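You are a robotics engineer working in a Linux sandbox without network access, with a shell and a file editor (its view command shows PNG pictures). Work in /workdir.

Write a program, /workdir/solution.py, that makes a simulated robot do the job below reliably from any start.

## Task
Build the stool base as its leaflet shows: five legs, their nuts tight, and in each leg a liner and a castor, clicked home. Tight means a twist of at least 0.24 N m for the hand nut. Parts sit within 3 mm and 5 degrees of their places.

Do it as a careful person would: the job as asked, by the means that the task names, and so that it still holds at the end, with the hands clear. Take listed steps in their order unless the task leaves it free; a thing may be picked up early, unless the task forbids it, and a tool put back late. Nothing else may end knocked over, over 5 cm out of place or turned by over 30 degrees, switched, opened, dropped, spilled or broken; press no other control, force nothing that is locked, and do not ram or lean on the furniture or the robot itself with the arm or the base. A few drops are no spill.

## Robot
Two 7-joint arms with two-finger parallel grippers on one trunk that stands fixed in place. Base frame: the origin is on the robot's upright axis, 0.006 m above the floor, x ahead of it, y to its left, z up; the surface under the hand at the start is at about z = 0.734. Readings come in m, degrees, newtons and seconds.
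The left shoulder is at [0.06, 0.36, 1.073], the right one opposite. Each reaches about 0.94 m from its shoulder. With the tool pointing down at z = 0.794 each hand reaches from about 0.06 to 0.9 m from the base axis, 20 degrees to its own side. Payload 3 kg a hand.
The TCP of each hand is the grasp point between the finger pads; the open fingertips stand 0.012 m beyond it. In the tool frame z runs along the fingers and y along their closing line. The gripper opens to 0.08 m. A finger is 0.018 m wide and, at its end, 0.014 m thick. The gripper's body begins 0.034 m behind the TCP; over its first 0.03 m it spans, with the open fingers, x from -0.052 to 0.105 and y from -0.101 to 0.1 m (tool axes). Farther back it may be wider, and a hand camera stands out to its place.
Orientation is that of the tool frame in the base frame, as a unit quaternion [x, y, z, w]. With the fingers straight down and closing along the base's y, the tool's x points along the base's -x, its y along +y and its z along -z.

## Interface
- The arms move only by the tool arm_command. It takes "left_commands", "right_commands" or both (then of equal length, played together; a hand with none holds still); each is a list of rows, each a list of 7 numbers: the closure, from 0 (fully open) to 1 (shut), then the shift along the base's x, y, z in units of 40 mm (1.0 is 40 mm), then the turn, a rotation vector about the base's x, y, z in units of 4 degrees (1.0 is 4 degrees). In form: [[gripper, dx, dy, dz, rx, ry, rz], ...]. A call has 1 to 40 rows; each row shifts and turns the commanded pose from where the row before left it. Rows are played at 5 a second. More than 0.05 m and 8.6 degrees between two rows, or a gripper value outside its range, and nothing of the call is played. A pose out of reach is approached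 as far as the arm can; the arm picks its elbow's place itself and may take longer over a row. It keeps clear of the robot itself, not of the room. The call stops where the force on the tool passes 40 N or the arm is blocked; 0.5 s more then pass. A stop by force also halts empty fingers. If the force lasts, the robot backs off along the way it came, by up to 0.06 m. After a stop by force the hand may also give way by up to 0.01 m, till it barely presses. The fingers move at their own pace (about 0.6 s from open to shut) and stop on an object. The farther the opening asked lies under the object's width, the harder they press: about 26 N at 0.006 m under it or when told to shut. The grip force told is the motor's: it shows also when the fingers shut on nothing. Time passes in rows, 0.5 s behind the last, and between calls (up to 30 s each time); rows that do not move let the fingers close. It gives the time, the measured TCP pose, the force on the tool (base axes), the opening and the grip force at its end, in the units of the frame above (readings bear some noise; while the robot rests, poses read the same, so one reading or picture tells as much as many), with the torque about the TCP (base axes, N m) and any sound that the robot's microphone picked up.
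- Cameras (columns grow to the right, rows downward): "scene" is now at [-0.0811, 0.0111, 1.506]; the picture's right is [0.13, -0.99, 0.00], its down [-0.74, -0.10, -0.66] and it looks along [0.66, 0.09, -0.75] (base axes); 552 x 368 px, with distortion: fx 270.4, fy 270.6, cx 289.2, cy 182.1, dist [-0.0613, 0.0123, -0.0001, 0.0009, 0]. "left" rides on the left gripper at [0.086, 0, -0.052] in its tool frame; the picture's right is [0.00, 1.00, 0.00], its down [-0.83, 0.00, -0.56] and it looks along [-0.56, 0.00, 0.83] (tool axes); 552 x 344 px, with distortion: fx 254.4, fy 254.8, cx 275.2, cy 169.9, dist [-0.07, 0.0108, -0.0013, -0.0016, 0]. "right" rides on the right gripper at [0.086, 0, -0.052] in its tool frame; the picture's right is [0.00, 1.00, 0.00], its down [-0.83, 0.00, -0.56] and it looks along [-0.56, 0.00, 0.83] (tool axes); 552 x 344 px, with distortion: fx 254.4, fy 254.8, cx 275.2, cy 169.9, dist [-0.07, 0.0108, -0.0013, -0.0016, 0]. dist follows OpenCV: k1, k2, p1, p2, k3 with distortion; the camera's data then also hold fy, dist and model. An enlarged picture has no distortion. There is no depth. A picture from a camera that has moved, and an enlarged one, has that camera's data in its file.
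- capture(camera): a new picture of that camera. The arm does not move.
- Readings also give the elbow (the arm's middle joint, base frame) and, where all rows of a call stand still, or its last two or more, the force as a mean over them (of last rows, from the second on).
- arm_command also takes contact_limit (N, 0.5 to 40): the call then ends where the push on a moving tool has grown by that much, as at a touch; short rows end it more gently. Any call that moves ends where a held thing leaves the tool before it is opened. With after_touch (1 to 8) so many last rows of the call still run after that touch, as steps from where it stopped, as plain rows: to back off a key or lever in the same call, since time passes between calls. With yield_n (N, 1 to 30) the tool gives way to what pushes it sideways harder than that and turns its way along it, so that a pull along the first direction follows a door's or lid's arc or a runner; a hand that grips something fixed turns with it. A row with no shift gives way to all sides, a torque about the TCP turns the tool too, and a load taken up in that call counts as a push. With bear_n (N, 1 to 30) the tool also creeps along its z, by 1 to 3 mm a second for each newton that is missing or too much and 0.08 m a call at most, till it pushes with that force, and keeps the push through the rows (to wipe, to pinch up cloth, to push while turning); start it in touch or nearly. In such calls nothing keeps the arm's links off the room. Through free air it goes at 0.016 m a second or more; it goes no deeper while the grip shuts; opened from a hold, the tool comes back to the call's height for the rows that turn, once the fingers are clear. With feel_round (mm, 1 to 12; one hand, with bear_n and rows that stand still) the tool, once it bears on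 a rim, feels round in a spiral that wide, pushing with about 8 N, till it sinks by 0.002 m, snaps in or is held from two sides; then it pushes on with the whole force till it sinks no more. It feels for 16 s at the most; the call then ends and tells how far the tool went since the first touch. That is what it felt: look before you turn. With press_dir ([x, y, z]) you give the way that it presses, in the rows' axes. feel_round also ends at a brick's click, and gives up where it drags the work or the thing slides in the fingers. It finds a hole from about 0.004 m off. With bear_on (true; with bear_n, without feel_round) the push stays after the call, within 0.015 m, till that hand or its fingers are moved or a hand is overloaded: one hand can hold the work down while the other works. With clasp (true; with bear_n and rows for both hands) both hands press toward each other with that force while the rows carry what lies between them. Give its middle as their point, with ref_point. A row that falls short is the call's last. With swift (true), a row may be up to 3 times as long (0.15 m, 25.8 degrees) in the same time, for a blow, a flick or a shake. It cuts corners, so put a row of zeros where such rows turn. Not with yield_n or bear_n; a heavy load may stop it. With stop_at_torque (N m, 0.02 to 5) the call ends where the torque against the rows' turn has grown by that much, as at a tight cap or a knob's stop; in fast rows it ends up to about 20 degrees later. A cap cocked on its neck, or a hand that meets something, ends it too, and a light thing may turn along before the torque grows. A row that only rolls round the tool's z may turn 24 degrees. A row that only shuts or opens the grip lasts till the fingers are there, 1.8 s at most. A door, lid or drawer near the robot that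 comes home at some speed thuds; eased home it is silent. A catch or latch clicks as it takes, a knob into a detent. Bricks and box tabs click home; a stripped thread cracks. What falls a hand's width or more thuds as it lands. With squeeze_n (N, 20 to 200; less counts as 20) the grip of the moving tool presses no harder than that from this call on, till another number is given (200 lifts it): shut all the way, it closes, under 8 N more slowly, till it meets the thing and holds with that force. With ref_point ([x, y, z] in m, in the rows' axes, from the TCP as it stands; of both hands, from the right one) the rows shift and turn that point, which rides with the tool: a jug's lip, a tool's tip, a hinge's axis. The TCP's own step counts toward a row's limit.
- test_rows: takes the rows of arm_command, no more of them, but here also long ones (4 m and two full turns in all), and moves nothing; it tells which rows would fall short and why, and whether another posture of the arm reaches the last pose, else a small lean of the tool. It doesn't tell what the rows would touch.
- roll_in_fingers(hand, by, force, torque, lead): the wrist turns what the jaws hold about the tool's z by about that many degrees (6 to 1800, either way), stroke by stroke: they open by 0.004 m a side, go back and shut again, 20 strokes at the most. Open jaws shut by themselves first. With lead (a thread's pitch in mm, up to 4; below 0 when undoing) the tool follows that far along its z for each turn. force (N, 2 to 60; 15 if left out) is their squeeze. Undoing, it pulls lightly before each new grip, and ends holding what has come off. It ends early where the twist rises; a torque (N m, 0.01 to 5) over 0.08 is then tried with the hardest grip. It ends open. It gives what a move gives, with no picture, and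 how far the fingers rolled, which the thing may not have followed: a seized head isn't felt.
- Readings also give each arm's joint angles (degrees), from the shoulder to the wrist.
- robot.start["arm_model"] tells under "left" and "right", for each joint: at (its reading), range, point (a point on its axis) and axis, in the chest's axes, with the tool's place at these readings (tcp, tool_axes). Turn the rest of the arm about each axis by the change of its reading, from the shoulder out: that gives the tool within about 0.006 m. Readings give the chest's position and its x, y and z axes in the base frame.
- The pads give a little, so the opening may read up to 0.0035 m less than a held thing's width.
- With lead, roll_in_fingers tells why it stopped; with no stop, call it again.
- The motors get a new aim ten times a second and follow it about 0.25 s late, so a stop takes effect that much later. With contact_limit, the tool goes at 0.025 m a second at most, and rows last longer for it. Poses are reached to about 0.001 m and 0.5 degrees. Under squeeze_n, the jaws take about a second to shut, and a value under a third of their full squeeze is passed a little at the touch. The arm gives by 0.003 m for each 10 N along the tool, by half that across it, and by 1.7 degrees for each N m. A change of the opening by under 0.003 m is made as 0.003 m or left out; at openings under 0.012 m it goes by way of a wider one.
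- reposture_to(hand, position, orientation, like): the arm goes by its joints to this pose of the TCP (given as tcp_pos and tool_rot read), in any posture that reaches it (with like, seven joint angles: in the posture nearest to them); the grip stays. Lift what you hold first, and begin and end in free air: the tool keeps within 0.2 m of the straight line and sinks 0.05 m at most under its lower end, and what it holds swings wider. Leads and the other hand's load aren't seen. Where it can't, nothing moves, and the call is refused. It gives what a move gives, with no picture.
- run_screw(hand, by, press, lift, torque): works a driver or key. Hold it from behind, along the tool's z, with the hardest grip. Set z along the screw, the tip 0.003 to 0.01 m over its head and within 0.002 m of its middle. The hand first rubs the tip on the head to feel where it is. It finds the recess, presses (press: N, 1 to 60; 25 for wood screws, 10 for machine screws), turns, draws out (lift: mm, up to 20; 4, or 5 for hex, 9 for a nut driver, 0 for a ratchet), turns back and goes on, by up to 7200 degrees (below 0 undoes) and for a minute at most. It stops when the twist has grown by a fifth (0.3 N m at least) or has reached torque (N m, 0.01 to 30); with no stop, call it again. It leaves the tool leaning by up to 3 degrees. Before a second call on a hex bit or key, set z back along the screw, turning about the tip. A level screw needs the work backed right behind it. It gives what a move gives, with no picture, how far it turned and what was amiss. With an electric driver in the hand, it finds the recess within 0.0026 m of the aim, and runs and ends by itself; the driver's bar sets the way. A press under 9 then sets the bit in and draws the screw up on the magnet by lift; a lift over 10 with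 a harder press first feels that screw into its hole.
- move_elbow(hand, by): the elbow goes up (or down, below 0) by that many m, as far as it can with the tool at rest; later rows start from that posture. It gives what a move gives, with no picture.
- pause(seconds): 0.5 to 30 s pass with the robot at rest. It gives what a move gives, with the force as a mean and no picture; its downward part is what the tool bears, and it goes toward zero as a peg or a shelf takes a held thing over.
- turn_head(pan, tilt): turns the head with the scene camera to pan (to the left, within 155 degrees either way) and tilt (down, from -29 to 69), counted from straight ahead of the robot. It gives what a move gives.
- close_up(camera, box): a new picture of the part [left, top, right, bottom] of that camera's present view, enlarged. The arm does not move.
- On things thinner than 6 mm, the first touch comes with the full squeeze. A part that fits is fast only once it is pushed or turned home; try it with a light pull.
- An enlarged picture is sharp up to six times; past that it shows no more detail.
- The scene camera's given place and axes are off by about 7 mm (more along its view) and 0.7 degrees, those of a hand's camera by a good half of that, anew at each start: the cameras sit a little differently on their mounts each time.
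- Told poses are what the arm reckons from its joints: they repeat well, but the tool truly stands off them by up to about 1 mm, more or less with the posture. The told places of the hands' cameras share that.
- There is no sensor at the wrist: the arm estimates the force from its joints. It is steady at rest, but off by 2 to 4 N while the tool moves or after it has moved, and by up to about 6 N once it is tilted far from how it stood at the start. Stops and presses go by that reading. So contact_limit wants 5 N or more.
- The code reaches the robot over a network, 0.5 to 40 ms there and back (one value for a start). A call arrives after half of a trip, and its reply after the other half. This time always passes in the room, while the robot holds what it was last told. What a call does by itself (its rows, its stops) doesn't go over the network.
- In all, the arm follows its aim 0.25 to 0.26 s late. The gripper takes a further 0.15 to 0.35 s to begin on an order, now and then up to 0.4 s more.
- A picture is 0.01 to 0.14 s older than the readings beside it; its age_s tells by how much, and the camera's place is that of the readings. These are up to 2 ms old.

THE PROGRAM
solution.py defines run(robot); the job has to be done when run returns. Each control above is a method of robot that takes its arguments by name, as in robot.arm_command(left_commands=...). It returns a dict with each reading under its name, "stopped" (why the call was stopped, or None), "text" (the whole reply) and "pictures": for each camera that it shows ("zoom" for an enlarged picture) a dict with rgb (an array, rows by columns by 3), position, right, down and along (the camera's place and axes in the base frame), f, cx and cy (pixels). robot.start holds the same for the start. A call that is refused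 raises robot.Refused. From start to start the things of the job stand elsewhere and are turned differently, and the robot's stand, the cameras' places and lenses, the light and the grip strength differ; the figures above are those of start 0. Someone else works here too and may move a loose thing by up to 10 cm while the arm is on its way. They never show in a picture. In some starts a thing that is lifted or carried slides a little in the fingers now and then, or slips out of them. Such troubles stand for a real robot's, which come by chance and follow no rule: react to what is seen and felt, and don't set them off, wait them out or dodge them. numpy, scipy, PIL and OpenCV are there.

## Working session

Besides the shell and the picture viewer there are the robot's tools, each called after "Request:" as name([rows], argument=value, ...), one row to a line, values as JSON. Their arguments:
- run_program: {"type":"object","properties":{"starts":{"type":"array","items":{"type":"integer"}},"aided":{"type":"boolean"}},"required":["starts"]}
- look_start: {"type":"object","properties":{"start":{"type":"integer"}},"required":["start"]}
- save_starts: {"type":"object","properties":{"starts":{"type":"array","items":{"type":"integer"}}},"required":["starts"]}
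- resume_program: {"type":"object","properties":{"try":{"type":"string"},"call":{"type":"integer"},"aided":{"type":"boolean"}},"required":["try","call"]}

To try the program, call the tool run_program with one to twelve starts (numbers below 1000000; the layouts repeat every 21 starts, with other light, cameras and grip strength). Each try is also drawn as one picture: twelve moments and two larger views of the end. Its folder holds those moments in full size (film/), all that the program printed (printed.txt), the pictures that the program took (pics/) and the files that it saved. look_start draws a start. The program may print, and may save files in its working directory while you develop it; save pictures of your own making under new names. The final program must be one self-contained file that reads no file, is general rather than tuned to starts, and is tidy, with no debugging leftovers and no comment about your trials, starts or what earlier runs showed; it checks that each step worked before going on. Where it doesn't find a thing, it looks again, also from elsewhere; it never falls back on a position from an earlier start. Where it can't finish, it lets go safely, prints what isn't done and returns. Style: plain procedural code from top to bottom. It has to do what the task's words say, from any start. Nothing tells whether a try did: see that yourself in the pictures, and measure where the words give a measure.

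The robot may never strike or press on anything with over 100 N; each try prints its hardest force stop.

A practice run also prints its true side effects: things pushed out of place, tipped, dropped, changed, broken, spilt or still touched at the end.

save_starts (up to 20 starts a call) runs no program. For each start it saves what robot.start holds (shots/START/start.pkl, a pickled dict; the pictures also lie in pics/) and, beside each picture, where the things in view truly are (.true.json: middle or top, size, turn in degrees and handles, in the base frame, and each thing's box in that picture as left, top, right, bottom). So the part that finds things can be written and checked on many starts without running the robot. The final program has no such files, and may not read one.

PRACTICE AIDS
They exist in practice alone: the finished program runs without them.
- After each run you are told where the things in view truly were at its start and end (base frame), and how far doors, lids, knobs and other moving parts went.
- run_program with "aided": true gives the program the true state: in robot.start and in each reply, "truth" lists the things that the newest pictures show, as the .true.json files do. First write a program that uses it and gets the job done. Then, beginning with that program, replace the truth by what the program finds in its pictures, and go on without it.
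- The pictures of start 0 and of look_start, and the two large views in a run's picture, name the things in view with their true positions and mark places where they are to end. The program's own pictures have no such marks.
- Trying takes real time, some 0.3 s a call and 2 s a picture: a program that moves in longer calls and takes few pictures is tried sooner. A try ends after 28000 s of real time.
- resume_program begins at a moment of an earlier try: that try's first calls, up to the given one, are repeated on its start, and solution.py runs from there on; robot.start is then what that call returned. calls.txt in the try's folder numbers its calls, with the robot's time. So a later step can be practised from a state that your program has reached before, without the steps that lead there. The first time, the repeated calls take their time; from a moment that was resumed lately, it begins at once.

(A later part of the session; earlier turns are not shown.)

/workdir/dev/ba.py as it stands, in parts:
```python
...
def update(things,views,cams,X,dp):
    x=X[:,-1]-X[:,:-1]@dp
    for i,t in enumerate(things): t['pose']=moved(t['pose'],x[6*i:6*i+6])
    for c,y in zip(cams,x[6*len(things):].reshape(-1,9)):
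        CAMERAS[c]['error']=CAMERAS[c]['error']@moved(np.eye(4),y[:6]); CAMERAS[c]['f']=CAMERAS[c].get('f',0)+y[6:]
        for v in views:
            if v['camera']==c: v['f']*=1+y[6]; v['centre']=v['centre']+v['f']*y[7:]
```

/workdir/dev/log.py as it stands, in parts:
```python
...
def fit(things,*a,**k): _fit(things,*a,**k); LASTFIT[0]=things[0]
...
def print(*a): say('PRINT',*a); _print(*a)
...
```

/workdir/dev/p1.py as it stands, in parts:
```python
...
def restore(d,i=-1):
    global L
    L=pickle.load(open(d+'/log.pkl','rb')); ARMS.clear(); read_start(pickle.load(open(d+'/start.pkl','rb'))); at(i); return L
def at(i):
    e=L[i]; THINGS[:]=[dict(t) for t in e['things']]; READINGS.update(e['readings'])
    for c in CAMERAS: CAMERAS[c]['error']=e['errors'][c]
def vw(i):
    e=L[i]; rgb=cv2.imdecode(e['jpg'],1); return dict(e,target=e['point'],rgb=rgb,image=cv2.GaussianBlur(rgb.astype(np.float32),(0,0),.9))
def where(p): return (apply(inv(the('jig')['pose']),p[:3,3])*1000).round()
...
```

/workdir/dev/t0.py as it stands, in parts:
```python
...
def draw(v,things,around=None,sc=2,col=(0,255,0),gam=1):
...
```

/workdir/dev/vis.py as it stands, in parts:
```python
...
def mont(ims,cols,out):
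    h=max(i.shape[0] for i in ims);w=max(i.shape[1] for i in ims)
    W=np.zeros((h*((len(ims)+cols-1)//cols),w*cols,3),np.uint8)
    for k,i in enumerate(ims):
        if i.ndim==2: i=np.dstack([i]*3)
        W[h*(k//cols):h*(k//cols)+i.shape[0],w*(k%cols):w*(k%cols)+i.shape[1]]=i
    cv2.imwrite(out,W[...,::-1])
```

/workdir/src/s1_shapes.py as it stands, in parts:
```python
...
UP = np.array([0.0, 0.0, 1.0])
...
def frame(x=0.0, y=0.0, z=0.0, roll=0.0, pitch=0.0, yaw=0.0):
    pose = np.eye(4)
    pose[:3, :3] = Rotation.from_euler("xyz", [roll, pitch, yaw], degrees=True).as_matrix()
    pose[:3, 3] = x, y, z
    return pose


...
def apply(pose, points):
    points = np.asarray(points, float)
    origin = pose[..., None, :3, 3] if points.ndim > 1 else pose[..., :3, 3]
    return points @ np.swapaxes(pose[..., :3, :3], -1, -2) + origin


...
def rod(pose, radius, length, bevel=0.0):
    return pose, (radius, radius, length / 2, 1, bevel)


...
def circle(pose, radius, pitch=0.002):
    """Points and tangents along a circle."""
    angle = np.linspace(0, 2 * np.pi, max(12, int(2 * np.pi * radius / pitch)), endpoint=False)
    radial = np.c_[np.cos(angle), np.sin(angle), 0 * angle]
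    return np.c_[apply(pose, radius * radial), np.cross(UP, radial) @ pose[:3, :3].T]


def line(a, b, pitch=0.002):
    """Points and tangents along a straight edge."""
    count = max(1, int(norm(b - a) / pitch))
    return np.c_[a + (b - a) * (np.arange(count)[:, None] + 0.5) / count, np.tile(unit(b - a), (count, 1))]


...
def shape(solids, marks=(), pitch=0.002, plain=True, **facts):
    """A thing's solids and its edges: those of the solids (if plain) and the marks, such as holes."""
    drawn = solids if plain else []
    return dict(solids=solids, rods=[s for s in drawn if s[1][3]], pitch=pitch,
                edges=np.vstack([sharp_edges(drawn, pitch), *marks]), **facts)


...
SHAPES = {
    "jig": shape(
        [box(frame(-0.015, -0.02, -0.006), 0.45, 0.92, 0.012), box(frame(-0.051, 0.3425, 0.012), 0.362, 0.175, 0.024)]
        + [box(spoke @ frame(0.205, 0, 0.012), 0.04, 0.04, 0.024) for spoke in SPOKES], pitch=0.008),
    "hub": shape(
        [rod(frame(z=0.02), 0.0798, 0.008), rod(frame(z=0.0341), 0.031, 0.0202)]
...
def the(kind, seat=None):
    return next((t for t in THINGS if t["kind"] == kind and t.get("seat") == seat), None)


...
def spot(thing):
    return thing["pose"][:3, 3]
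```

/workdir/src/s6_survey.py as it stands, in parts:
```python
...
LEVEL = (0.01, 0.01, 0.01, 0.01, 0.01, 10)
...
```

```bash
cd /workdir; cat src/s8_skills.py src/s9_run.py
```

```text
# ---------------------------------------------------------------- handling the parts

def confirm(robot, hand, part):
    """Looks from where the hand is whether the part is where it should be, and refines its pose."""
    model = SHAPES[part["kind"]]
    seen = seen_in(look(robot, hand, spot(part), model["radius"] + 0.008), part, (0.001, 0.001, 0.0003, 0.2, 0.2, 1))
    part["sure"] = seen["score"] > 0.75 * model["least"] and norm(spot(seen) - spot(part)) < 0.004
    if part["sure"]:
        part["pose"] = seen["pose"]
    return part["sure"]


def come_over(robot, hand, part, pose, width):
    """Brings the open hand over the part for a last look. Gives the tool pose corrected by that."""
    grip = inv(part["pose"]) @ pose
    take_turn(robot, hand)
    travel(robot, hand, stand_off(pose))
    jaws(robot, hand, width)
    if not confirm(robot, hand, part):
        raise Setback(f"the {part['kind']} is not where it was")
    return part["pose"] @ grip


def come_down(robot, hand, pose):
    glide(robot, hand, shifted(pose, 0.04 * way_out(pose)))
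    if not glide(robot, hand, shifted(pose, 0.003 * way_out(pose)), 0.005, contact_limit=8):
        FAILED.append(pose)
        back_off(robot, hand)
        raise Setback("the hand met something on its way down")
    trim(robot, hand, shifted(pose, 0.003 * way_out(pose)))
    play(robot, hand, [np.r_[-0.003 * way_out(pose), 0, 0, 0]])


def back_off(robot, hand):
    pose = tool(hand)
    glide(robot, hand, shifted(pose, 0.045 * way_out(pose)), 0.01)
    glide(robot, hand, stand_off(pose))


def grasp(robot, hand, part, grip, approach):
    poses, widths, _, _ = grips(part["kind"])
    turn, gap, _ = approach
    pose = come_over(robot, hand, part, part["pose"] @ poses[grip] @ turn, widths[grip] + 2 * gap)
    come_down(robot, hand, pose)
    jaws(robot, hand, 0, squeeze_n=200)
    if abs(opening(hand) - widths[grip]) > 0.005:
        FAILED.append(pose)
        part["sure"] = False
        jaws(robot, hand, widths[grip] + 2 * gap)
        back_off(robot, hand)
        raise Setback(f"the fingers did not get the {part['kind']}")
    ARMS[hand].update(load=part, hold=inv(poses[grip]), width=widths[grip], source=part["pose"])


def lift(robot, hand):
    pose, part = tool(hand), ARMS[hand]["load"]
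    if not glide(robot, hand, shifted(pose, (SHAPES[part["kind"]]["depth"] + 0.012) * UP), 0.005, contact_limit=12):
        FAILED.append(pose)
        push(robot, hand, pose, 5)
        let_go(robot, hand)
        raise Setback(f"the {part['kind']} is caught")
    part["seat"] = None


def let_go(robot, hand):
    """Opens the hand, backs off and sees where the part has come to rest."""
    arm = ARMS[hand]
    part, arm["load"] = arm["load"], None
    jaws(robot, hand, arm["width"] + 0.012)
    back_off(robot, hand)
    if confirm(robot, hand, part) and seat_of(part) is not None:
        part["seat"] = seat_of(part)
    else:
        inspect(robot, part)


def measure_hold(robot, hand, untouched):
    """Finds how the part sits in the fingers. Gives by how much its nose had moved.

    The jaws square up a leg or a nut more exactly than a picture shows turns and distances.
    Unless such a part has touched something or plainly slid, it is therefore only shifted across the line of sight.
    """
    arm, pose = ARMS[hand], tool(hand)
    part, model = arm["load"], SHAPES[arm["load"]["kind"]]
    view = look(robot, hand, spot(part), model["radius"] + 0.006)
    guesses = []
    for x, z, pitch in product((0, -0.005, 0.005), (0, -0.005, 0.005), (0, -10, 10)):
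        guesses.append(dict(part, pose=pose @ frame(x, 0, z, pitch=pitch) @ arm["hold"]))
        fit(guesses[-1:], [view], (0.002, 0.001, 0.002, 2, 5, 2), [], axes=pose[:3, :3])
    if part["kind"] == "castor":
        guesses.append(dict(guesses[0]))
        sweep_stem(guesses[-1], [view], [], view["screens"])
    best = likeliest(guesses)
    if best["score"] < 0.6 * model["least"]:
        raise Setback(f"the {part['kind']} sits wrong in the fingers")
    nose = apply(part["pose"], model["nose"])
    slip, turn = norm(apply(best["pose"], model["nose"]) - nose), norm(twist_to(part["pose"], best["pose"])[3:])
    if untouched and part["kind"] in ("leg", "nut") and slip < 0.0075 and turn < np.radians(4.5):
        best = dict(part)
        fit([best], [view], (0.002, 0.002, 0.0002, 0.05, 0.05, 0.05), [], axes=facing(view, nose)[:3, :3])
        slip = norm(spot(best) - spot(part))
    part.update(best)
    arm["hold"] = inv(pose) @ part["pose"]
    return slip


def push(robot, hand, target, force, rim=np.inf, touch=0.0):
    """Goes straight down toward the pose till the tool bears with that force or something clicks, and eases off.

    While more than rim short, it bears with a light touch only and feels round in a spiral where it catches.
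    The arm's give would push the tool outward, so the aim leans inward and yields to side forces.
    Gives how far the tool stayed short of the pose.
    """
    arm, rest, clicks = ARMS[hand], np.array(READINGS[hand + "_ft_force"]), SOUNDS["click"]
    inward = unit(arm["point"][0, :2] - target[:2, 3])
    give, caught_at, feels = (tool(hand) - arm["aim"])[2, 3], np.inf, 0
    for _ in range(90):
        load, off = READINGS[hand + "_ft_force"] - rest, twist_to(target, tool(hand))
        limit = touch if off[2] > rim else force
        if off[2] < caught_at - 0.003:
            caught_at, feels = off[2], 0
        if norm(load) > limit + 10 or off[2] < -0.003 or norm(off[:2]) > 0.005:
            break
        if load[2] < limit:
            growth = (tool(hand) - arm["aim"])[2, 3] - give
            give += growth
            aside = 0.35 * growth * inward * (load[2] > 2.5) + (load - load.clip(-2, 2))[:2] / 4000
            down = np.clip((limit - load[2]) / 2000, 0.001, 0.003 if off[2] > 0.007 else 0.002)
            play(robot, hand, [np.r_[aside, -down, -0.5 * off[3:]]])
        elif off[2] > rim and feels < 16:
            feels += 1
            play(robot, hand, [np.r_[0.00016 * (feels + 2) * SPOKES[feels % 5][:3, 0], 0, 0, 0]])
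        else:
            break
        if READINGS["stopped"] or SOUNDS["click"] > clicks:
            break
    short = (tool(hand) - target)[2, 3]
    glide(robot, hand, tool(hand), 0.008)
    return short


def put(robot, hand, goals, seat=None):
    """Takes the held part to the handiest of these poses. At a seat it aims by sight, and tries again if it misses."""
    arm = ARMS[hand]
    part, clicks = arm["load"], SOUNDS["click"]
    kind, model = part["kind"], SHAPES[part["kind"]]
    depth, rim, heights = (0, np.inf, [0.007]) if seat is None else (model["depth"], model["rim"], [0.006, 0.003])
    for attempt in range(4):
        poses = goals @ inv(arm["hold"])
        costs = effort(shifted(poses, 0.003 * UP), arm["width"] + 0.012, obstacles(part))[HANDS.index(hand)]
        if costs.min() == np.inf:
            break
        goal, views = goals[costs.argmin()], []
        carry(robot, hand, shifted(poses[costs.argmin()], (depth + 0.028) * UP))
        for height in heights:
            if measure_hold(robot, hand, attempt == 0) > (0.005 if depth else 0.01):
                glide(robot, hand, shifted(tool(hand), 0.01 * UP))
                break
            if seat is not None:
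                change = sight_seat(robot, hand, kind, seat, views)
                goal, goals = change @ goal, change @ goals
            target = goal @ inv(arm["hold"])
            hover(robot, hand, shifted(target, (depth + height) * UP))
        else:
            trim(robot, hand, shifted(target, (depth + height) * UP))
            short = push(robot, hand, target, 28 if depth and kind in STEPS[2:] else 6, rim, model["touch"])
            if short < rim:
                part["fast"] = kind == "castor" and SOUNDS["click"] > clicks
                part["pose"] = shifted(goal, max(short, 0) * UP)
                let_go(robot, hand)
                return
            glide(robot, hand, shifted(tool(hand), max(depth - short, 0) * UP + 0.02 * UP), 0.005)
    FAILED.append(poses[costs.argmin()])
    raise Setback(f"the {kind} could not be set in place")


def hover(robot, hand, pose):
    """Lowers the held part to a pose in free air."""
    if not glide(robot, hand, pose, 0.005, contact_limit=9):
        FAILED.append(pose)
        glide(robot, hand, shifted(tool(hand), 0.04 * UP))
        raise Setback("something is in the way")


def sight_seat(robot, hand, kind, seat, views):
    """Adds a view of the seat and fits its place anew, as the hub has some play on the jig. Gives the change."""
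    base, before, hub = base_of(kind, seat), mouth(kind, seat), the("hub")["pose"]
    views.append(look(robot, hand, before[:3, 3], 0.085 if base["kind"] == "hub" else 0.025))
    views[-1]["screens"] += solids_of([ARMS[hand]["load"]])
    guesses = [dict(base, pose=hub @ frame(yaw=yaw) @ inv(hub) @ base["pose"]) for yaw in (0, -0.8, 0.8, -1.6, 1.6)]
    for guess in guesses:
        fit([guess], views, (0.001, 0.001, 0.0003, 0.01, 0.01, 0.3), others(base, ARMS[hand]["load"]),
            (0.003, 0.002, 0.001, 0.001))
    seen = likeliest(guesses)
    if seen["score"] > 0.35 and seen["seen"] > 30:
        base["pose"] = seen["pose"]
    return mouth(kind, seat) @ inv(before)


def nudge(robot, hand, part, stroke):
    start = come_over(robot, hand, part, stroke[0], 0.04)
    jaws(robot, hand, 0)
    come_down(robot, hand, start)
    glide(robot, hand, stroke[-1], 0.004, contact_limit=8)
    part["pose"] = shifted(part["pose"], 0.8 * (tool(hand) - start)[:3, 3])
    glide(robot, hand, moved(tool(hand), 0.1 * twist_to(stroke[-1], start)))
    back_off(robot, hand)
    jaws(robot, hand, 0.06)
    inspect(robot, part)


def carry_out(robot, move):
    hand, part = HANDS[move["side"]], move["part"]
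    if "stroke" in move:
        nudge(robot, hand, part, move["stroke"])
        return
    grasp(robot, hand, part, move["grip"], move["approach"])
    lift(robot, hand)
    put(robot, hand, move["goals"], move["seat"])
    part["halted"] = True


def handiest(poses, width, spared):
    """The hand and the one of these tool poses that cost least."""
    costs = effort(poses, width, obstacles(spared))
    if costs.min() == np.inf:
        raise Setback(f"no hand gets at the {spared['kind']}")
    side, best = cheapest(costs)
    return HANDS[side], poses[best]


def roll(robot, hand, angle, stride, **options):
    """Turns the tool about its own axis. Gives how far it got."""
    count, before = int(np.ceil(abs(angle) / stride)) or 1, joints(hand)[6]
    step = np.r_[0, 0, 0, np.radians(angle / count) * ARMS[hand]["aim"][:3, 2]]
    if play(robot, hand, [step] * count, **options)["stopped"]:
        return (joints(hand)[6] - before) * ARMS[hand]["sense"]
    return angle


def come_onto(robot, nut, wound):
    """Brings a hand's open fingers round the nut, its wrist wound that far from mid-range. Gives the hand."""
    middle = frame(*spot(nut), yaw=heading(nut["pose"][:3, 0]))
    poses = np.array([middle @ upright(z=0.006, yaw=yaw) for yaw in np.arange(22.5, 360, 45)])
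    hand, _ = handiest(poses, 0.041, nut)
    pose = poses[np.abs(postures(hand, poses)[0][:, 6] + 45 - wound * ARMS[hand]["sense"]).argmin()]
    come_down(robot, hand, come_over(robot, hand, nut, pose, 0.041))
    return hand


def come_off(robot, hand, nut):
    nut["pose"] = tool(hand) @ inv(upright(z=0.006, yaw=22.5))
    jaws(robot, hand, 0.041)
    back_off(robot, hand)
    inspect(robot, nut)


def tighten(robot, nut):
    """Spins the nut down with a light grip; then, with a firm one, it has to stand a slow twist of 0.4 N m."""
    hand = come_onto(robot, nut, -135)
    lowest, turned, snug = spot(the("hub"))[2] + 0.06, 0, False
    for _ in range(18):
        jaws(robot, hand, 0, squeeze_n=200 if snug else 20)
        if abs(opening(hand) - 0.03) > 0.004:
            break
        if not snug:
            play(robot, hand, [np.r_[0, 0, np.clip(lowest - tool(hand)[2, 3], -0.001, 0), 0, 0, 0]])
        angle, stride = (15, 1.5) if snug else (260 - turned, 22.5)
        turned += roll(robot, hand, angle, stride, stop_at_torque=0.4 if snug else 0.3)
        resisted = "torque" in str(READINGS["stopped"])
        nut["fast"], snug = snug and resisted, resisted
        if nut["fast"] or READINGS["stopped"] and not resisted:
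            break
        jaws(robot, hand, 0.041)
        turned += roll(robot, hand, min(245 - turned, 0) if snug else -45 * round(turned / 45), 22.5)
    come_off(robot, hand, nut)
    nut["fast"] &= nut["seat"] is not None and proud(nut, nut["seat"])[2] < -0.006


def slacken(robot, nut):
    hand = come_onto(robot, nut, 45)
    jaws(robot, hand, 0, squeeze_n=200)
    nut["fast"] = False
    roll(robot, hand, -135, 22.5)
    come_off(robot, hand, nut)


def measure_skew(robot, leg):
    """How far the leg's socket stands to the side of its place. The nuts show where the studs are that they hide."""
    hub, nuts = the("hub"), [thing for thing in THINGS if thing["kind"] == "nut" and thing.get("fast")]
    views = [look_closely(robot, apply(leg["pose"], (-0.05, 0, 0)), 0.15, leg)]
    views += [look(robot, views[0]["camera"], spot(thing), 0.1) for thing in (hub, leg)]
    fit([hub, leg, *nuts], views, (0.002, 0.002, 0.0003, 0.01, 0.01, 2), THINGS,
        (0.006, 0.004, 0.003, 0.002, 0.001, 0.001))
    aside = [apply(inv(home("nut", nut["seat"])), spot(nut))[1] for nut in nuts]
    hub["pose"] = hub["pose"] @ frame(yaw=np.degrees(sum(aside) / 5 / 0.055))
    return apply(inv(home("leg", leg["seat"])) @ leg["pose"], (0.08, 0, 0))[1]


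def straighten(robot, leg):
    """Checks the leg under its tight nut. If it is askew, slackens the nut and turns the leg right."""
    seat, skew = leg["seat"], measure_skew(robot, leg)
    leg["fast"] = abs(skew) < min(0.0028 + 0.001 * leg.get("reworked", 0), 0.006)
    if not leg["fast"]:
        leg["reworked"] = leg.get("reworked", 0) + 1
        picks, approaches = picking(leg)
        side, grip = cheapest(picks - 20 * grips("leg")[0][:, 0, 3])
        if picks.min() == np.inf:
            raise Setback("no hand gets at the leg")
        slacken(robot, the("nut", seat))
        grasp(robot, HANDS[side], leg, grip, APPROACHES[approaches[side, grip]])
        about_stud = frame(-0.08, yaw=np.degrees(-skew / 0.16)) @ frame(0.08)
        target = ARMS[HANDS[side]]["source"] @ about_stud @ grips("leg")[0][grip]
        glide(robot, HANDS[side], target, 0.001, contact_limit=8)
        trim(robot, HANDS[side], target)
        let_go(robot, HANDS[side])


def press_liner(robot, liner):
    """Presses the liner home with the shut fingers."""
    poses = np.array([tips_at(frame(*spot(liner) + 0.004 * UP, yaw=yaw), tilt) @ upright(yaw=side)
                      for yaw in range(0, 360, 15) for tilt in (0, 25, 35, 45, 52) for side in (0, 180)])
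    hand, pose = handiest(poses, 0.0, liner)
    pose = come_over(robot, hand, liner, pose, 0.04)
    jaws(robot, hand, 0)
    come_down(robot, hand, shifted(pose, 0.003 * UP))
    way = proud(liner, liner["seat"])[2] * UP
    short = push(robot, hand, shifted(pose, -way), 31 if way[2] > 0.001 else 26)
    liner["pose"] = shifted(liner["pose"], max(short, 0) * UP - way)
    back_off(robot, hand)
    jaws(robot, hand, 0.04)
    if not confirm(robot, hand, liner):
        inspect(robot, liner)
    liner["fast"] = liner["seat"] is not None and proud(liner, liner["seat"])[2] < 0.002


def press_castor(robot, castor):
    """Grips the castor anew, as squarely over its stem as can be, and presses till it clicks or stands a light pull."""
    picks, approaches = picking(castor)
    picks += 300 * norm((grips("castor")[0][:, :3, 3] - SHAPES["castor"]["nose"])[:, :2], axis=1)
    if picks.min() == np.inf:
        raise Setback("no hand gets at the castor")
    (side, grip), clicks = cheapest(picks), SOUNDS["click"]
    hand = HANDS[side]
    grasp(robot, hand, castor, grip, APPROACHES[approaches[side, grip]])
    goal = home("castor", castor["seat"], heading(castor["pose"][:3, 0]))
    push(robot, hand, goal @ inv(ARMS[hand]["hold"]), 31)
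    holds = False
    if SOUNDS["click"] == clicks:
        holds = not glide(robot, hand, shifted(tool(hand), 0.008 * UP), 0.0005, contact_limit=7)
        push(robot, hand, goal @ inv(ARMS[hand]["hold"]), 31)
        SOUNDS["pop"] = 0
    castor.update(pose=goal, fast=holds or SOUNDS["click"] > clicks)
    if not castor["fast"]:
        FAILED.append(tool(hand))
    let_go(robot, hand)


def put_aside(robot, hand):
    """Frees the hand: the part goes on a free spot or back where it came from, or else down where it is."""
    arm = ARMS[hand]
    try:
        put(robot, hand, np.concatenate([*resting_places(arm["load"]), [arm["source"]]]))
    except Setback:
        if arm["load"]:
            glide(robot, hand, shifted(tool(hand), (spot(the("jig")) - tool(hand)[:3, 3]) * UP), 0.005, contact_limit=6)
            let_go(robot, hand)


# ---------------------------------------------------------------- the job

ORDER = (2, 3, 4, 1, 0)   # the far seats first, so that nothing has to be reached over


def is_done(kind, seat):
    part = the(kind, seat)
    if part and kind == "nut" and not the("leg", seat).get("fast"):
        return False
    return part is not None and (kind == "leg" or part.get("fast", False))


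def next_job(tries):
    """The first step that is still open, at its first seat. A seat that gives trouble waits for the others."""
    jobs = [(kind, seat) for step, kind in enumerate(STEPS) for seat in ORDER if tries[kind, seat] < 15
            and not is_done(kind, seat) and all(is_done(earlier, seat) for earlier in STEPS[:step])]
    return min(jobs, key=lambda job: (STEPS.index(job[0]), tries[job] // 5), default=None)


def advance(robot, kind, seat, margin):
    """Brings such a part to the seat, or makes the one that is there fast."""
    part = the(kind, seat)
    if not part:
        carry_out(robot, plan(kind, seat, margin))
    elif not part.get("fast"):
        {"nut": tighten, "liner": press_liner, "castor": press_castor}[kind](robot, part)
    else:
        straighten(robot, the("leg", seat))


def free_hands(robot):
    for hand in HANDS:
        if ARMS[hand]["load"]:
            put_aside(robot, hand)
        elif ARMS[hand]["closure"] == 1:
            jaws(robot, hand, 0.06)


def build(robot):
    """Works through the steps, with a look over the table before each and after every setback."""
    tries, setbacks, surveyed = Counter(), Counter(), None
    while job := next_job(tries):
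        kind, seat = job
        try:
            if surveyed != kind:
                free_hands(robot)
                survey(robot)
                surveyed = kind
                continue
            advance(robot, kind, seat, 0.008 + 0.006 * (setbacks[job] % 5))
        except (Setback, robot.Refused) as setback:
            print(f"{kind} {seat + 1}: {setback}")
            setbacks[job] += 1
            surveyed = None
            if missing(kind) and not the(kind, seat):
                THINGS.append(dict(kind=kind, pose=home(kind, seat), sure=False))
        tries[job] += 1
        if SOUNDS.pop("pop", 0):
            surveyed = None
            for castor in filter(None, (the("castor", seat) for seat in ORDER)):
                castor.update(fast=False, sure=False)


def run(robot):
    read_start(robot.start)
    try:
        find_jig(robot)
        build(robot)
        free_hands(robot)
        park(robot, *HANDS)
    except (Setback, robot.Refused) as setback:
        print(f"Stopped: {setback}.")
    undone = [f"{kind} {seat + 1}" for kind in STEPS for seat in range(5) if not is_done(kind, seat)]
    print("Not done: " + ", ".join(undone) if undone else "The stool base is built.")
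```

```bash
cd /workdir/dev; ls; cat build.sh; cat log.py; cat t10.py; cat p1.py; cat q.py; cat sv.py; cat fv.py; cat o
```

```text
al.py
ba.py
build.sh
c1.py
calib.pkl
e.py
e1.py
e10.py
e11.py
e12.py
e13.py
e14.py
e15.py
e16.py
e2.py
e3.py
e4.py
e5.py
e6.py
e7.py
e8.py
e9.py
ed.py
fin.py
fv.py
h1.py
h2.py
hubs.pkl
i1.py
kin.py
kinlib.py
lay.py
layouts.pkl
lib0.py
lib1.py
log.py
m1.py
m2.py
m3.py
m4.py
mock.py
o
p1.py
parts.pkl
pp.py
q.py
r1.py
r2.py
r3.py
r4.py
r5.py
r6.py
r7.py
r8.py
show.py
sv.py
t.py
t0.py
t1.py
t10.py
t2.py
t3.py
t4.py
t5.py
t6.py
t6p.py
t7.py
t7p.py
t8.py
t9.py
tr.py
v1.py
v2.py
v3.py
vis.py
x1.py
x2.py
x3.py
#!/bin/sh
cat /workdir/src/s[1-9]*.py "$@" > /workdir/solution.py; python3 -m py_compile /workdir/solution.py; wc -l /workdir/solution.py


import pickle,time,traceback
np.set_printoptions(precision=1,suppress=True,linewidth=200)
LOG=[]; OUT=open('out.txt','w'); TRUTH={}
KN={'stool leg':'leg','hand nut':'nut','socket liner':'liner','new castor':'castor'}
MID=dict(castor=(0,0,-.0135),liner=(0,0,-.008),leg=(0,0,0),nut=(0,0,0))
_print=print
def say(*a): _print('%6.1f'%READINGS.get('t',0),'#%d'%CALLS[0],*a,file=OUT,flush=True)
CALLS=[0]; NPIC=[0]
class Spy:
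    def __init__(s,r): s.r=r; s.start=r.start; s.Refused=r.Refused
    def __getattr__(s,n):
        def f(**k):
            CALLS[0]+=1
            try: o=getattr(s.r,n)(**k)
            except s.Refused as e: say('REFUSED',n,str(e)[:150]); raise
            if n=='close_up': TRUTH['now']=o.get('truth'); TRUTH['rgb']=o['pictures']['zoom']['rgb']
            if o.get('stopped') and 'asked' not in o['stopped']: say('STOP',n,o['stopped'][:150])
            for l in o['text'].split('\n'):
                if 'heard' in l or 'out of reach' in l: say('TEXT',l[:150])
            return o
        return f
def slim(t): return {k:v for k,v in t.items() if k not in('only_in','views')}
def state(): return dict(things=[slim(t) for t in THINGS],errors={c:CAMERAS[c]['error'] for c in CAMERAS},readings={k:v for k,v in READINGS.items() if k not in('pictures','arm_model','truth','text')})
_look=look
def look(robot,camera,point,radius):
    v=_look(robot,camera,point,radius); v['id']=len(LOG)
    LOG.append(dict({k:x for k,x in v.items() if k!='image'},jpg=cv2.imencode('.png',TRUTH['rgb'])[1],truth=TRUTH['now'],point=point,radius=radius,call=CALLS[0],**state())); return v
def err(t):
    p=apply(t['pose'],MID[t['kind']]); T=[x for x in TRUTH.get('now') or [] if KN.get(x['name'])==t['kind']]
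    if not T: return ''
    x=min(T,key=lambda x:norm(x['centre']-p)); return 'err %s tilt %.0f/%s'%((p-x['centre'])*1000,np.degrees(np.arccos(t['pose'][2,2].clip(-1,1))),x['tilt'])
def where(t): return apply(inv(the('jig')['pose']),spot(t))*1000
_inspect=inspect
def inspect(robot,part,*a):
    p=spot(part); s0=part.get('score',0); _inspect(robot,part,*a)
    say('inspect v%d'%(len(LOG)-2),part['kind'],where(part).round(),'score %.2f>%.2f'%(s0,part['score']),'moved %.0f'%(norm(spot(part)-p)*1000),'seat',part['seat'],'' if any(t is part for t in THINGS) else 'GONE',err(part))
def dump():
    LOG.append(state()); pickle.dump(LOG,open('log.pkl','wb')); LOG.pop()
def finish(robot):
    pickle.dump(robot.start,open('start.pkl','wb')); dump(); robot.turn_head(pan=150,tilt=-20); robot.capture(camera='scene')
    for h in HANDS:
        try: travel(robot,h,upright(.35,.62 if h=='left' else -.62,1.1,90 if h=='left' else -90)@frame(pitch=-30)); robot.capture(camera=h)
        except Exception: pass
def tw(t): return np.r_[t[:3]*1000,np.degrees(t[3:])]
def desc(T): return 'lean %.0f cam%+.1f slant %.0f'%(np.degrees(np.arccos(-T[2,2].clip(-1,1))),T[2,0],np.degrees(np.arcsin(T[2,1])))
_confirm=confirm
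def confirm(robot,hand,part):
    p=part['pose']; r=_confirm(robot,hand,part); say('  confirm v%d'%(len(LOG)-1),part['kind'],r,'score %.2f'%LASTFIT[0]['score'],tw(twist_to(p,LASTFIT[0]['pose'])),err(part)); return r
LASTFIT=[None]; _fit=fit
def fit(things,*a,**k): _fit(things,*a,**k); LASTFIT[0]=things[0]
_measure_hold=measure_hold
def measure_hold(robot,hand,*a):
    h=ARMS[hand]['hold']; part=ARMS[hand]['load']; r=_measure_hold(robot,hand,*a)
    say('  hold v%d'%(len(LOG)-1),'score %.2f n%d'%(part['score'],part['seen']),tw(twist_to(h,ARMS[hand]['hold'])),'open',opening(hand),err(part)); return r
_sight_seat=sight_seat; _likeliest=likeliest
def likeliest(g): LASTFIT[0]=_likeliest(g); return LASTFIT[0]
def sight_seat(robot,hand,kind,seat,views):
    m=mouth(kind,seat); r=_sight_seat(robot,hand,kind,seat,views); say('  sight v%d'%(len(LOG)-1),'score %.2f n%d'%(LASTFIT[0]['score'],LASTFIT[0]['seen']),tw(twist_to(m,mouth(kind,seat)))[[0,1,2,5]]); return r
TRACE=[]; _play=play
def play(robot,hand,steps,**k):
    r=_play(robot,hand,steps,**k); TRACE.append((tool(hand),np.r_[r[hand+'_ft_force'],r[hand+'_moment']],opening(hand))); return r
_push=push; PUSHES=[]
def push(robot,hand,target,*a):
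    f0=np.r_[READINGS[hand+'_ft_force'],READINGS[hand+'_moment']]; TRACE[:]=[(tool(hand),f0,opening(hand))]; r=_push(robot,hand,target,*a)
    A=np.array([np.r_[tw(twist_to(target,t)),f-f0,o*1000] for t,f,o in TRACE]); PUSHES.append(A)
    say('  push p%d short %.1f'%(len(PUSHES)-1,r*1000),'from',A[0,:2],'end',A[-2,:6],'F',A[-2,6:9],'open',A[-2,-1].round(1),' '.join('%.0f:%.0f'%(a[2],a[8]) for a in A[1:-1] if a[8]>2.5)); return r
_plan=plan
def plan(kind,seat,margin):
    t=time.time(); m=_plan(kind,seat,margin); p=m['part']
    if 'stroke' in m: say('PLAN NUDGE',kind,seat,p['kind'],where(p).round(),HANDS[m['side']],'cost %.1f'%m['cost'],tw(twist_to(*m['stroke'][::2]))[:2],desc(m['stroke'][0])); return m
    G=grips(p['kind']); g=G[0][m['grip']]
    say('PLAN',kind,seat,p['kind'],where(p).round(),HANDS[m['side']],'cost %.1f'%m['cost'],'grip',(g[:3,3]*1000).round(),'%.0f'%(G[1][m['grip']]*1000),m['approach'][2],desc(p['pose']@g),'->',m['seat'],desc(m['goals'][0]@g),'%.0fs'%(time.time()-t)); return m
_roll=roll
def roll(robot,hand,angle,stride,**k):
    r=_roll(robot,hand,angle,stride,**k)
    if angle>0: say('    roll %.0f of %.0f'%(r,angle),'q7',joints(hand)[6],READINGS[hand+'_ft_force'],READINGS[hand+'_moment'][2],opening(hand),str(READINGS['stopped'])[:40])
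    return r
_carry=carry; _travel=travel; CARRY=[0]
def travel(robot,hand,target):
    if ARMS[hand]['load']: say('  TRAVEL loaded, off %.0f mm'%(norm((tool(hand)-target)[:3,3])*1000),(postures(hand,target[None])[0][0]-joints(hand)).round())
    _travel(robot,hand,target)
def carry(robot,hand,target):
    t=READINGS['t']; d=norm((tool(hand)-target)[:3,3]); _carry(robot,hand,target); say('  carry %.0f mm %.0f s'%(d*1000,READINGS['t']-t),tw(twist_to(target,tool(hand))))
_measure_skew=measure_skew
def measure_skew(robot,leg):
    r=_measure_skew(robot,leg); say('  skew v%d'%(len(LOG)-3),leg['seat'],'%.1f'%(r*1000),'score %.2f hub %.2f'%(leg['score'],the('hub')['score']),tw(twist_to(the('jig')['pose'],the('hub')['pose']))[[0,1,5]],'centre %.1f'%(1000*(inv(home('leg',leg['seat']))@leg['pose'])[1,3]),
        np.array([1000*apply(inv(home('nut',n['seat'])),spot(n))[1] for n in THINGS if n['kind']=='nut' and n.get('fast')]),err(leg)); return r
def print(*a): say('PRINT',*a); _print(*a)
_advance=advance; T0=time.time(); LIMIT=9000
def advance(robot,kind,seat,margin):
    if time.time()-T0>LIMIT: raise TimeoutError('dev limit')
    _advance(robot,kind,seat,margin)
    if is_done(kind,seat): say('DONE',kind,seat,'wall %.0f'%(time.time()-T0))
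_run=run
def run(robot):
    robot=Spy(robot)
    try: _run(robot)
    except Exception: print(traceback.format_exc()[-600:])
    pickle.dump(PUSHES,open('push.pkl','wb')); finish(robot)

# dev stress test: my own harness lets go of parts on the way, and misses a click
RNG=[None]; DROP=[None]; _carry2=carry; _play2=play; DROPS=Counter()
def carry(robot,hand,target):
    RNG[0]=RNG[0] or np.random.default_rng(int(robot.start['pictures']['scene']['rgb'].sum()))
    d=norm((tool(hand)-target)[:3,3]); k=ARMS[hand]['load']['kind']
    DROP[0]=int(RNG[0].uniform(0,1)*(2+d/.017)) if d>.1 and DROPS[k]<1 and RNG[0].uniform()<.3 else None
    try: _carry2(robot,hand,target)
    finally: DROP[0]=None
def play(robot,hand,steps,**k):
    if DROP[0] is None: return _play2(robot,hand,steps,**k)
    if DROP[0]>=len(steps): DROP[0]-=len(steps); return _play2(robot,hand,steps,**k)
    n=DROP[0]+1; DROP[0]=None; _play2(robot,hand,steps[:n],**k); p=ARMS[hand]['load']; DROPS[p['kind']]+=1
    say('TESTDROP',p['kind'],where(p).round()); c=max(0,1-(opening(hand)+.008)/.08)
    robot.arm_command(**{hand+'_commands':[[c]+[0]*6]*5})
    _play2(robot,hand,[np.r_[0,0,.01,0,0,0]]*0+[np.zeros(6)]*6)
    return _play2(robot,hand,steps[n:] or [np.zeros(6)],**k)
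_put=put; MISSED=[0]
def put(robot,hand,goals,seat=None):
    p=ARMS[hand]['load']; _put(robot,hand,goals,seat)
    if p['kind']=='castor' and p.get('fast') and not MISSED[0] and RNG[0].uniform()<.15: MISSED[0]=1; p['fast']=False; say('TESTMISS')
exec(open('t0.py').read())
def restore(d,i=-1):
    global L
    L=pickle.load(open(d+'/log.pkl','rb')); ARMS.clear(); read_start(pickle.load(open(d+'/start.pkl','rb'))); at(i); return L
def at(i):
    e=L[i]; THINGS[:]=[dict(t) for t in e['things']]; READINGS.update(e['readings'])
    for c in CAMERAS: CAMERAS[c]['error']=e['errors'][c]
def vw(i):
    e=L[i]; rgb=cv2.imdecode(e['jpg'],1); return dict(e,target=e['point'],rgb=rgb,image=cv2.GaussianBlur(rgb.astype(np.float32),(0,0),.9))
def where(p): return (apply(inv(the('jig')['pose']),p[:3,3])*1000).round()
def desc(T): return 'lean %.0f cam%+.1f slant %.0f'%(np.degrees(np.arccos(-T[2,2].clip(-1,1))),T[2,0],np.degrees(np.arcsin(T[2,1])))
def mock(verbose=True):
    out=[]
    for kind in STEPS:
        for seat in ORDER:
            for n in range(7):
                if the(kind,seat) or not base_of(kind,seat): break
                t=time.time()
                try: m=plan(kind,seat,.008)
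                except Setback as e: out.append('FAIL %s%d'%(kind,seat)); verbose and print(out[-1]); break
                p=m['part']; G=grips(p['kind']); g=G[0][m['grip']]; c=effort(m['goals']@g,G[1][m['grip']]+.012,obstacles(p))[m['side']]; goal=m['goals'][c.argmin()]
                if verbose: print(kind,seat,p['kind'],where(p['pose']),HANDS[m['side']],'cost %.1f'%m['cost'],'grip',(g[:3,3]*1000).round(),'%.0f'%(G[1][m['grip']]*1000),m['approach'][2],desc(p['pose']@g),'->',m['seat'],where(goal),desc(goal@g),'%.1fs'%(time.time()-t))
                out.append('%s%s%s:%.0f'%(p['kind'][:2],HANDS[m['side']][0].upper(),'-' if m['seat'] is None else m['seat'],m['cost']))
                p['pose']=goal; p['seat']=m['seat'] if m['seat']==seat else None
    return out
if __name__=='__main__' and sys.argv[0].endswith('p1.py'):
    restore(sys.argv[1]); J=the('jig')['pose']; THINGS[-1]['pose']=J@frame(.099,.278,.0325)
    print([len(grips(k)[0]) for k in STEPS]); mock()
import sys,re; sys.argv=['x']
exec(open('p1.py').read())
L=restore('../runs/028_start3025'); J=the('jig')['pose']; P=apply(J,(.048,.09,.004))
ids=[i for i,e in enumerate(L[:-1]) if e['call']>1165 and e['radius']>=.16][:12]; print(ids)
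at(ids[-1])
for i in ids:
    v=vw(i)
    if off_centre(v,P)>1: continue
    match,places=search('liner',v,frame(*v['target']),.26,attitudes('liner',False)); best=match.max(0)
    px=project(v,places); near=norm(px-project(v,P),axis=-1)<8
    S=list(sightings('liner',v))
    print(i,v['camera'],'%.2f'%off_centre(v,P),'match %.2f'%best[near].max(),'top %.2f'%best.max(),looks_right(v,'liner',P),looks_right(v,'liner',P+.008*UP),hidden(P[None],eye_of(v)[:3,3],solids_of(parts(THINGS)),0),[k for k,s in enumerate(S) if norm(s-P)<.03],len(S))
    g=locate('liner',v,P,.012,THINGS,attitudes('liner',True),4,NEAR); print('   ',where(g['pose']),g['pose'][2,2].round(2),'%.2f'%g['score'],g['seen'])
import sys; sys.argv[0]='x'
exec(open('p1.py').read())
ims=[]
for a in sys.argv[1:]:
    if '_' in a: L=restore(glob.glob('../runs/'+a+'*')[0]); continue
    raw=a.endswith('r'); i=int(a.rstrip('r')); at(i); held=[t for t in THINGS]; at(min(i+1,len(L)-1)); v=vw(i)
    if v['camera']!='scene':
        nxt=tool(v['camera']); READINGS.update(v['readings']); now=tool(v['camera'])
        for t in THINGS[2:]:
            if opening(v['camera'])<.052 and READINGS[v['camera']+'_grip_force']>10 and norm(spot(t)-nxt[:3,3])<(.065 if t['kind']=='leg' else .025) and t.get('seat') is None and abs(spot(t)[2]-nxt[2,3])<.02: t['pose']=now@inv(nxt)@t['pose']
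    im=draw(v,[] if raw else [t for t in THINGS if t['kind']!='jig'],sc=1,gam=.7); cv2.putText(im,a,(5,20),0,.6,(255,255,0),2); ims.append(cv2.resize(im,(552,344)))
mont(ims,3,'/tmp/a.png')
import sys,re; A=sys.argv[1:]; sys.argv=['x']
exec(open('p1.py').read())
# fv.py run x,y,z from_call n : the views that show this board point largest
out=[]
for r,p,c,n in zip(*[iter(A)]*4):
    L=restore(glob.glob('../runs/'+r+'*')[0]); P=apply(the('jig')['pose'],np.array(p.split(','),float)/1000); R={}
    for i,e in enumerate(L[:-1]):
        if e['call']<int(c): continue
        px=project(e,P); eye=eye_of(e)[:3,3]
        if 60<px[0]<490 and 50<px[1]<290: R.setdefault(tuple(np.round(eye*20)),[]).append((e['f']/norm(eye-P),i))
    out+=[r]+['%dr'%i for _,i in sorted([max(v) for v in R.values()])[::-1][:int(n)]]
print(*out)
#!/bin/sh
# usage: o run [grep pattern]
sed 's/  */ /g; s/\[ /[/g; s/\. / /g; s/\.\]/]/g; s/ \]/]/g; s/^ //; s/-0\([] ]\)/0\1/g; s/score //; s/slant 0 //g' /workdir/runs/$1*/out.txt | cut -d' ' -f2- | grep -E "${2:-.}" | cut -c1-${3:-200}
```

```bash
cd /workdir/dev; cat t0.py; A=$(python3 fv.py 028_start3020 -90,118,8 600 3 028_start3022 104,94,8 600 3 028_start3016 1,-160,18 50 3 028_start3022 154,49,28 50 3); echo $A; python3 sv.py $A; grep -h TESTMISS ../runs/028*/out.txt | wc -l
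```

```text
import sys,pickle,glob,time,os
os.environ['OMP_NUM_THREADS']='1';os.environ['OPENBLAS_NUM_THREADS']='1'
for f in sorted(glob.glob('/workdir/src/s[1-9]*.py')): exec(compile(open(f).read(),f,'exec'))
from vis import mont
np.set_printoptions(precision=2,suppress=True,linewidth=200)
def reset():
    THINGS.clear()
    for c in('scene','left','right'): CAMERAS[c]=dict(error=np.eye(4))
def load(d):
    L=pickle.load(open(d+'/log.pkl','rb')); V=[]
    for p in L:
        if 'dist' in p and np.any(p['dist']):
            K=np.array([[p['f'],0,p['cx']],[0,p['fy'],p['cy']],[0,0,1]]);K2=K.copy();K2[1,1]=K[0,0]
            p=dict(p,rgb=cv2.undistort(p['rgb'],K,np.array(p['dist'],float),None,K2),wide=True)
        scr=[]
        if p['cam']!='scene':
            T=frame(*p['tcp'][0]);T[:3,:3]=p['tcp'][1]; scr=placed(T,hand_solids(p['opening'])[:5])
        v=make_view(p['cam'],p,scr); v.update(tag=p['tag'],rgb=p['rgb'],truth=p['truth'],wide=p.get('wide',False),tcp=T if scr else None); V.append(v)
    return V
def jig_truth(V):
    T=[t for v in V for t in v['truth'] if t['name']=='socket liner']
    l=np.array(sorted(t['centre'] for t in T)); yaw=heading(l[-1]-l[0])
    return frame(*l[0],yaw=yaw)@frame(0.2053,-0.3367,-0.0203)
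def draw(v,things,around=None,sc=2,col=(0,255,0),gam=1):
    im=cv2.resize(v['rgb'],None,fx=sc,fy=sc,interpolation=cv2.INTER_CUBIC)
    if gam!=1: im=(255*(im/255)**gam).astype(np.uint8)
    for t in things:
        P,_=visible_edges(v,t,screens_for(v,t,THINGS if around is None else around))
        for p in project(v,P): 
            x,y=int(round((p[0]+.5)*sc-.5)),int(round((p[1]+.5)*sc-.5))
            if sc>=2: cv2.circle(im,(x,y),1,col,-1)
            else: im[y,x]=col
    return im
RUNS=sorted(glob.glob('/workdir/runs/01[234]_*'))
def tw(T): 
    t=twist_to(np.eye(4),T); return np.r_[t[:3]*1000,np.degrees(t[3:])]
028_start3020 317r 278r 240r 028_start3022 209r 203r 1199r 028_start3016 500r 537r 801r 028_start3022 490r 213r 203r
7
```

View /tmp/a.png

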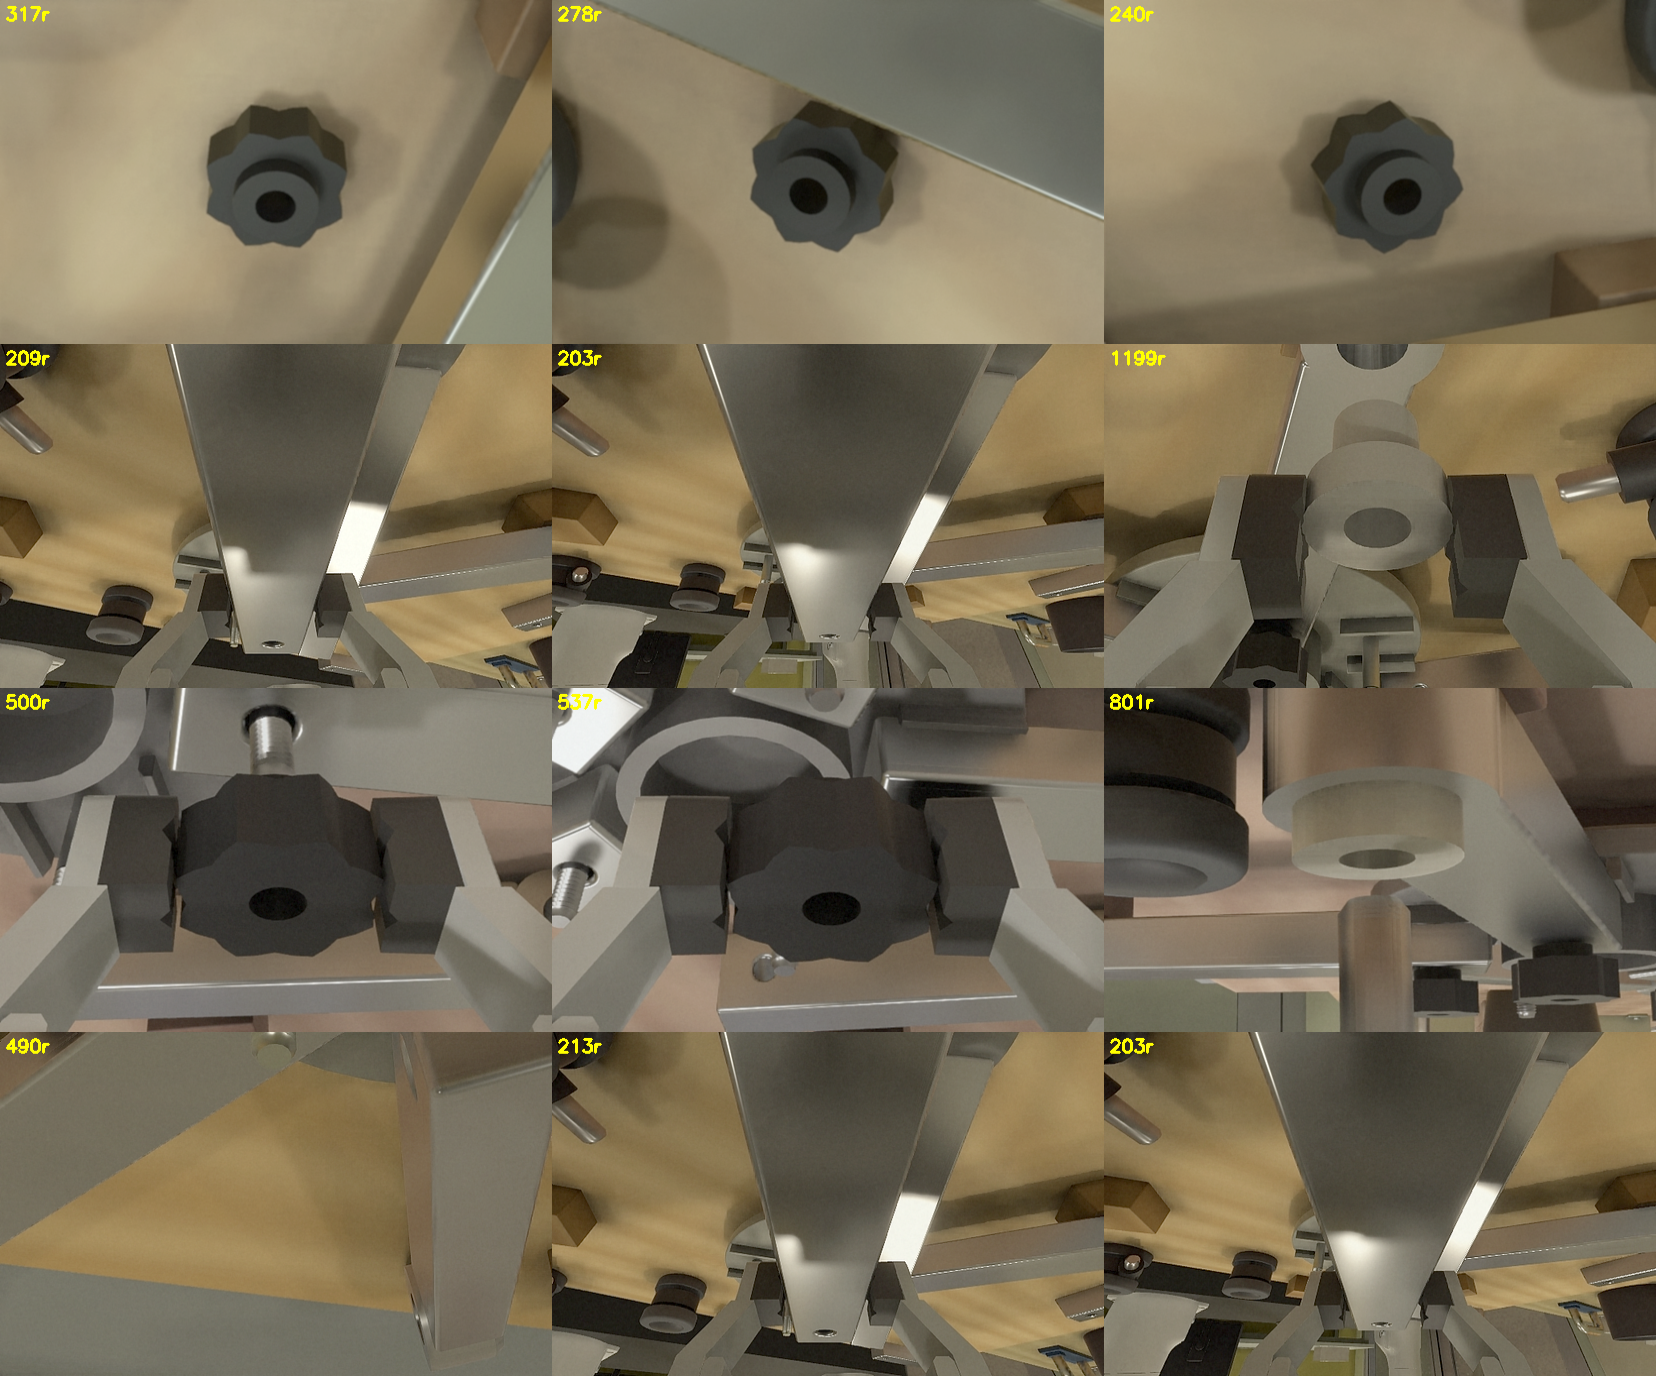

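```bash
cd /workdir/dev; cat > q.py <<'E'
import sys,re; sys.argv=['x']
exec(open('p1.py').read())
L=restore('../runs/028_start3020'); at(317); J=the('jig')['pose']
V=[vw(i) for i in (317,278,240)]
def mk(zk,rc,zb=-.0085,zt=.0085,r0=.0161,r1=.0139,rh=.0041):
    rim = [apply(frame(yaw=22.5 * i), (r1 if i % 2 else r0, 0, 0)) for i in range(17)]
    edges = [line(c + zk * UP, c + zt * UP, 0.004) for c in rim[:16:2]]
    for z in (zk, zt): edges += [line(a + z * UP, b + z * UP) for a, b in zip(rim, rim[1:])]
    edges+=[circle(frame(z=z), rh, 0.001) for z in (zb,zt)]+[circle(frame(z=z), rc, 0.0015) for z in (zb,zk)]
    SHAPES['nut'].update(shape([rod(frame(z=(zk+zt)/2),r1,zt-zk),rod(frame(z=(zk+zb)/2),rc,zk-zb)],edges,plain=False))
mk(-.004,.009)
best=None
for yaw in range(0,45,5):
    t=dict(kind='nut',pose=J@frame(-.09,.118,.0085,roll=180,yaw=yaw)); fit([t],V,LEVEL,[],(.007,.005,.003,.002,.001,.001))
    if not best or t['score']>best['score']: best=t
print(where(best['pose']),best['score'])
from scipy.optimize import minimize
def f(x):
    mk(*(x[:2]/1000),-.0085,*(x[2:]/1000)); t=dict(best); fit([t],V,LEVEL,[],(.0015,.001,.001)); f.t=t; return -t['score']
x0=np.array([-4,9,8.5,16.1,13.9,4.1])
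r=minimize(f,x0,method='Nelder-Mead',options=dict(initial_simplex=np.vstack([x0,x0+.4*np.eye(6)]),maxfev=250)); f(r.x); print(r.x,r.fun,apply(inv(J),spot(f.t))*1000)
mont([draw(v,[f.t],[],sc=1,gam=.6) for v in V],3,'/tmp/a.png')
E
python3 q.py
```

```text
[-89. 118.   8.] 0.6001756692401348
[-3.5   9.04  8.25 16.12 13.86  4.22] -0.6469653079972817 [-89.18 118.23   8.24]
```

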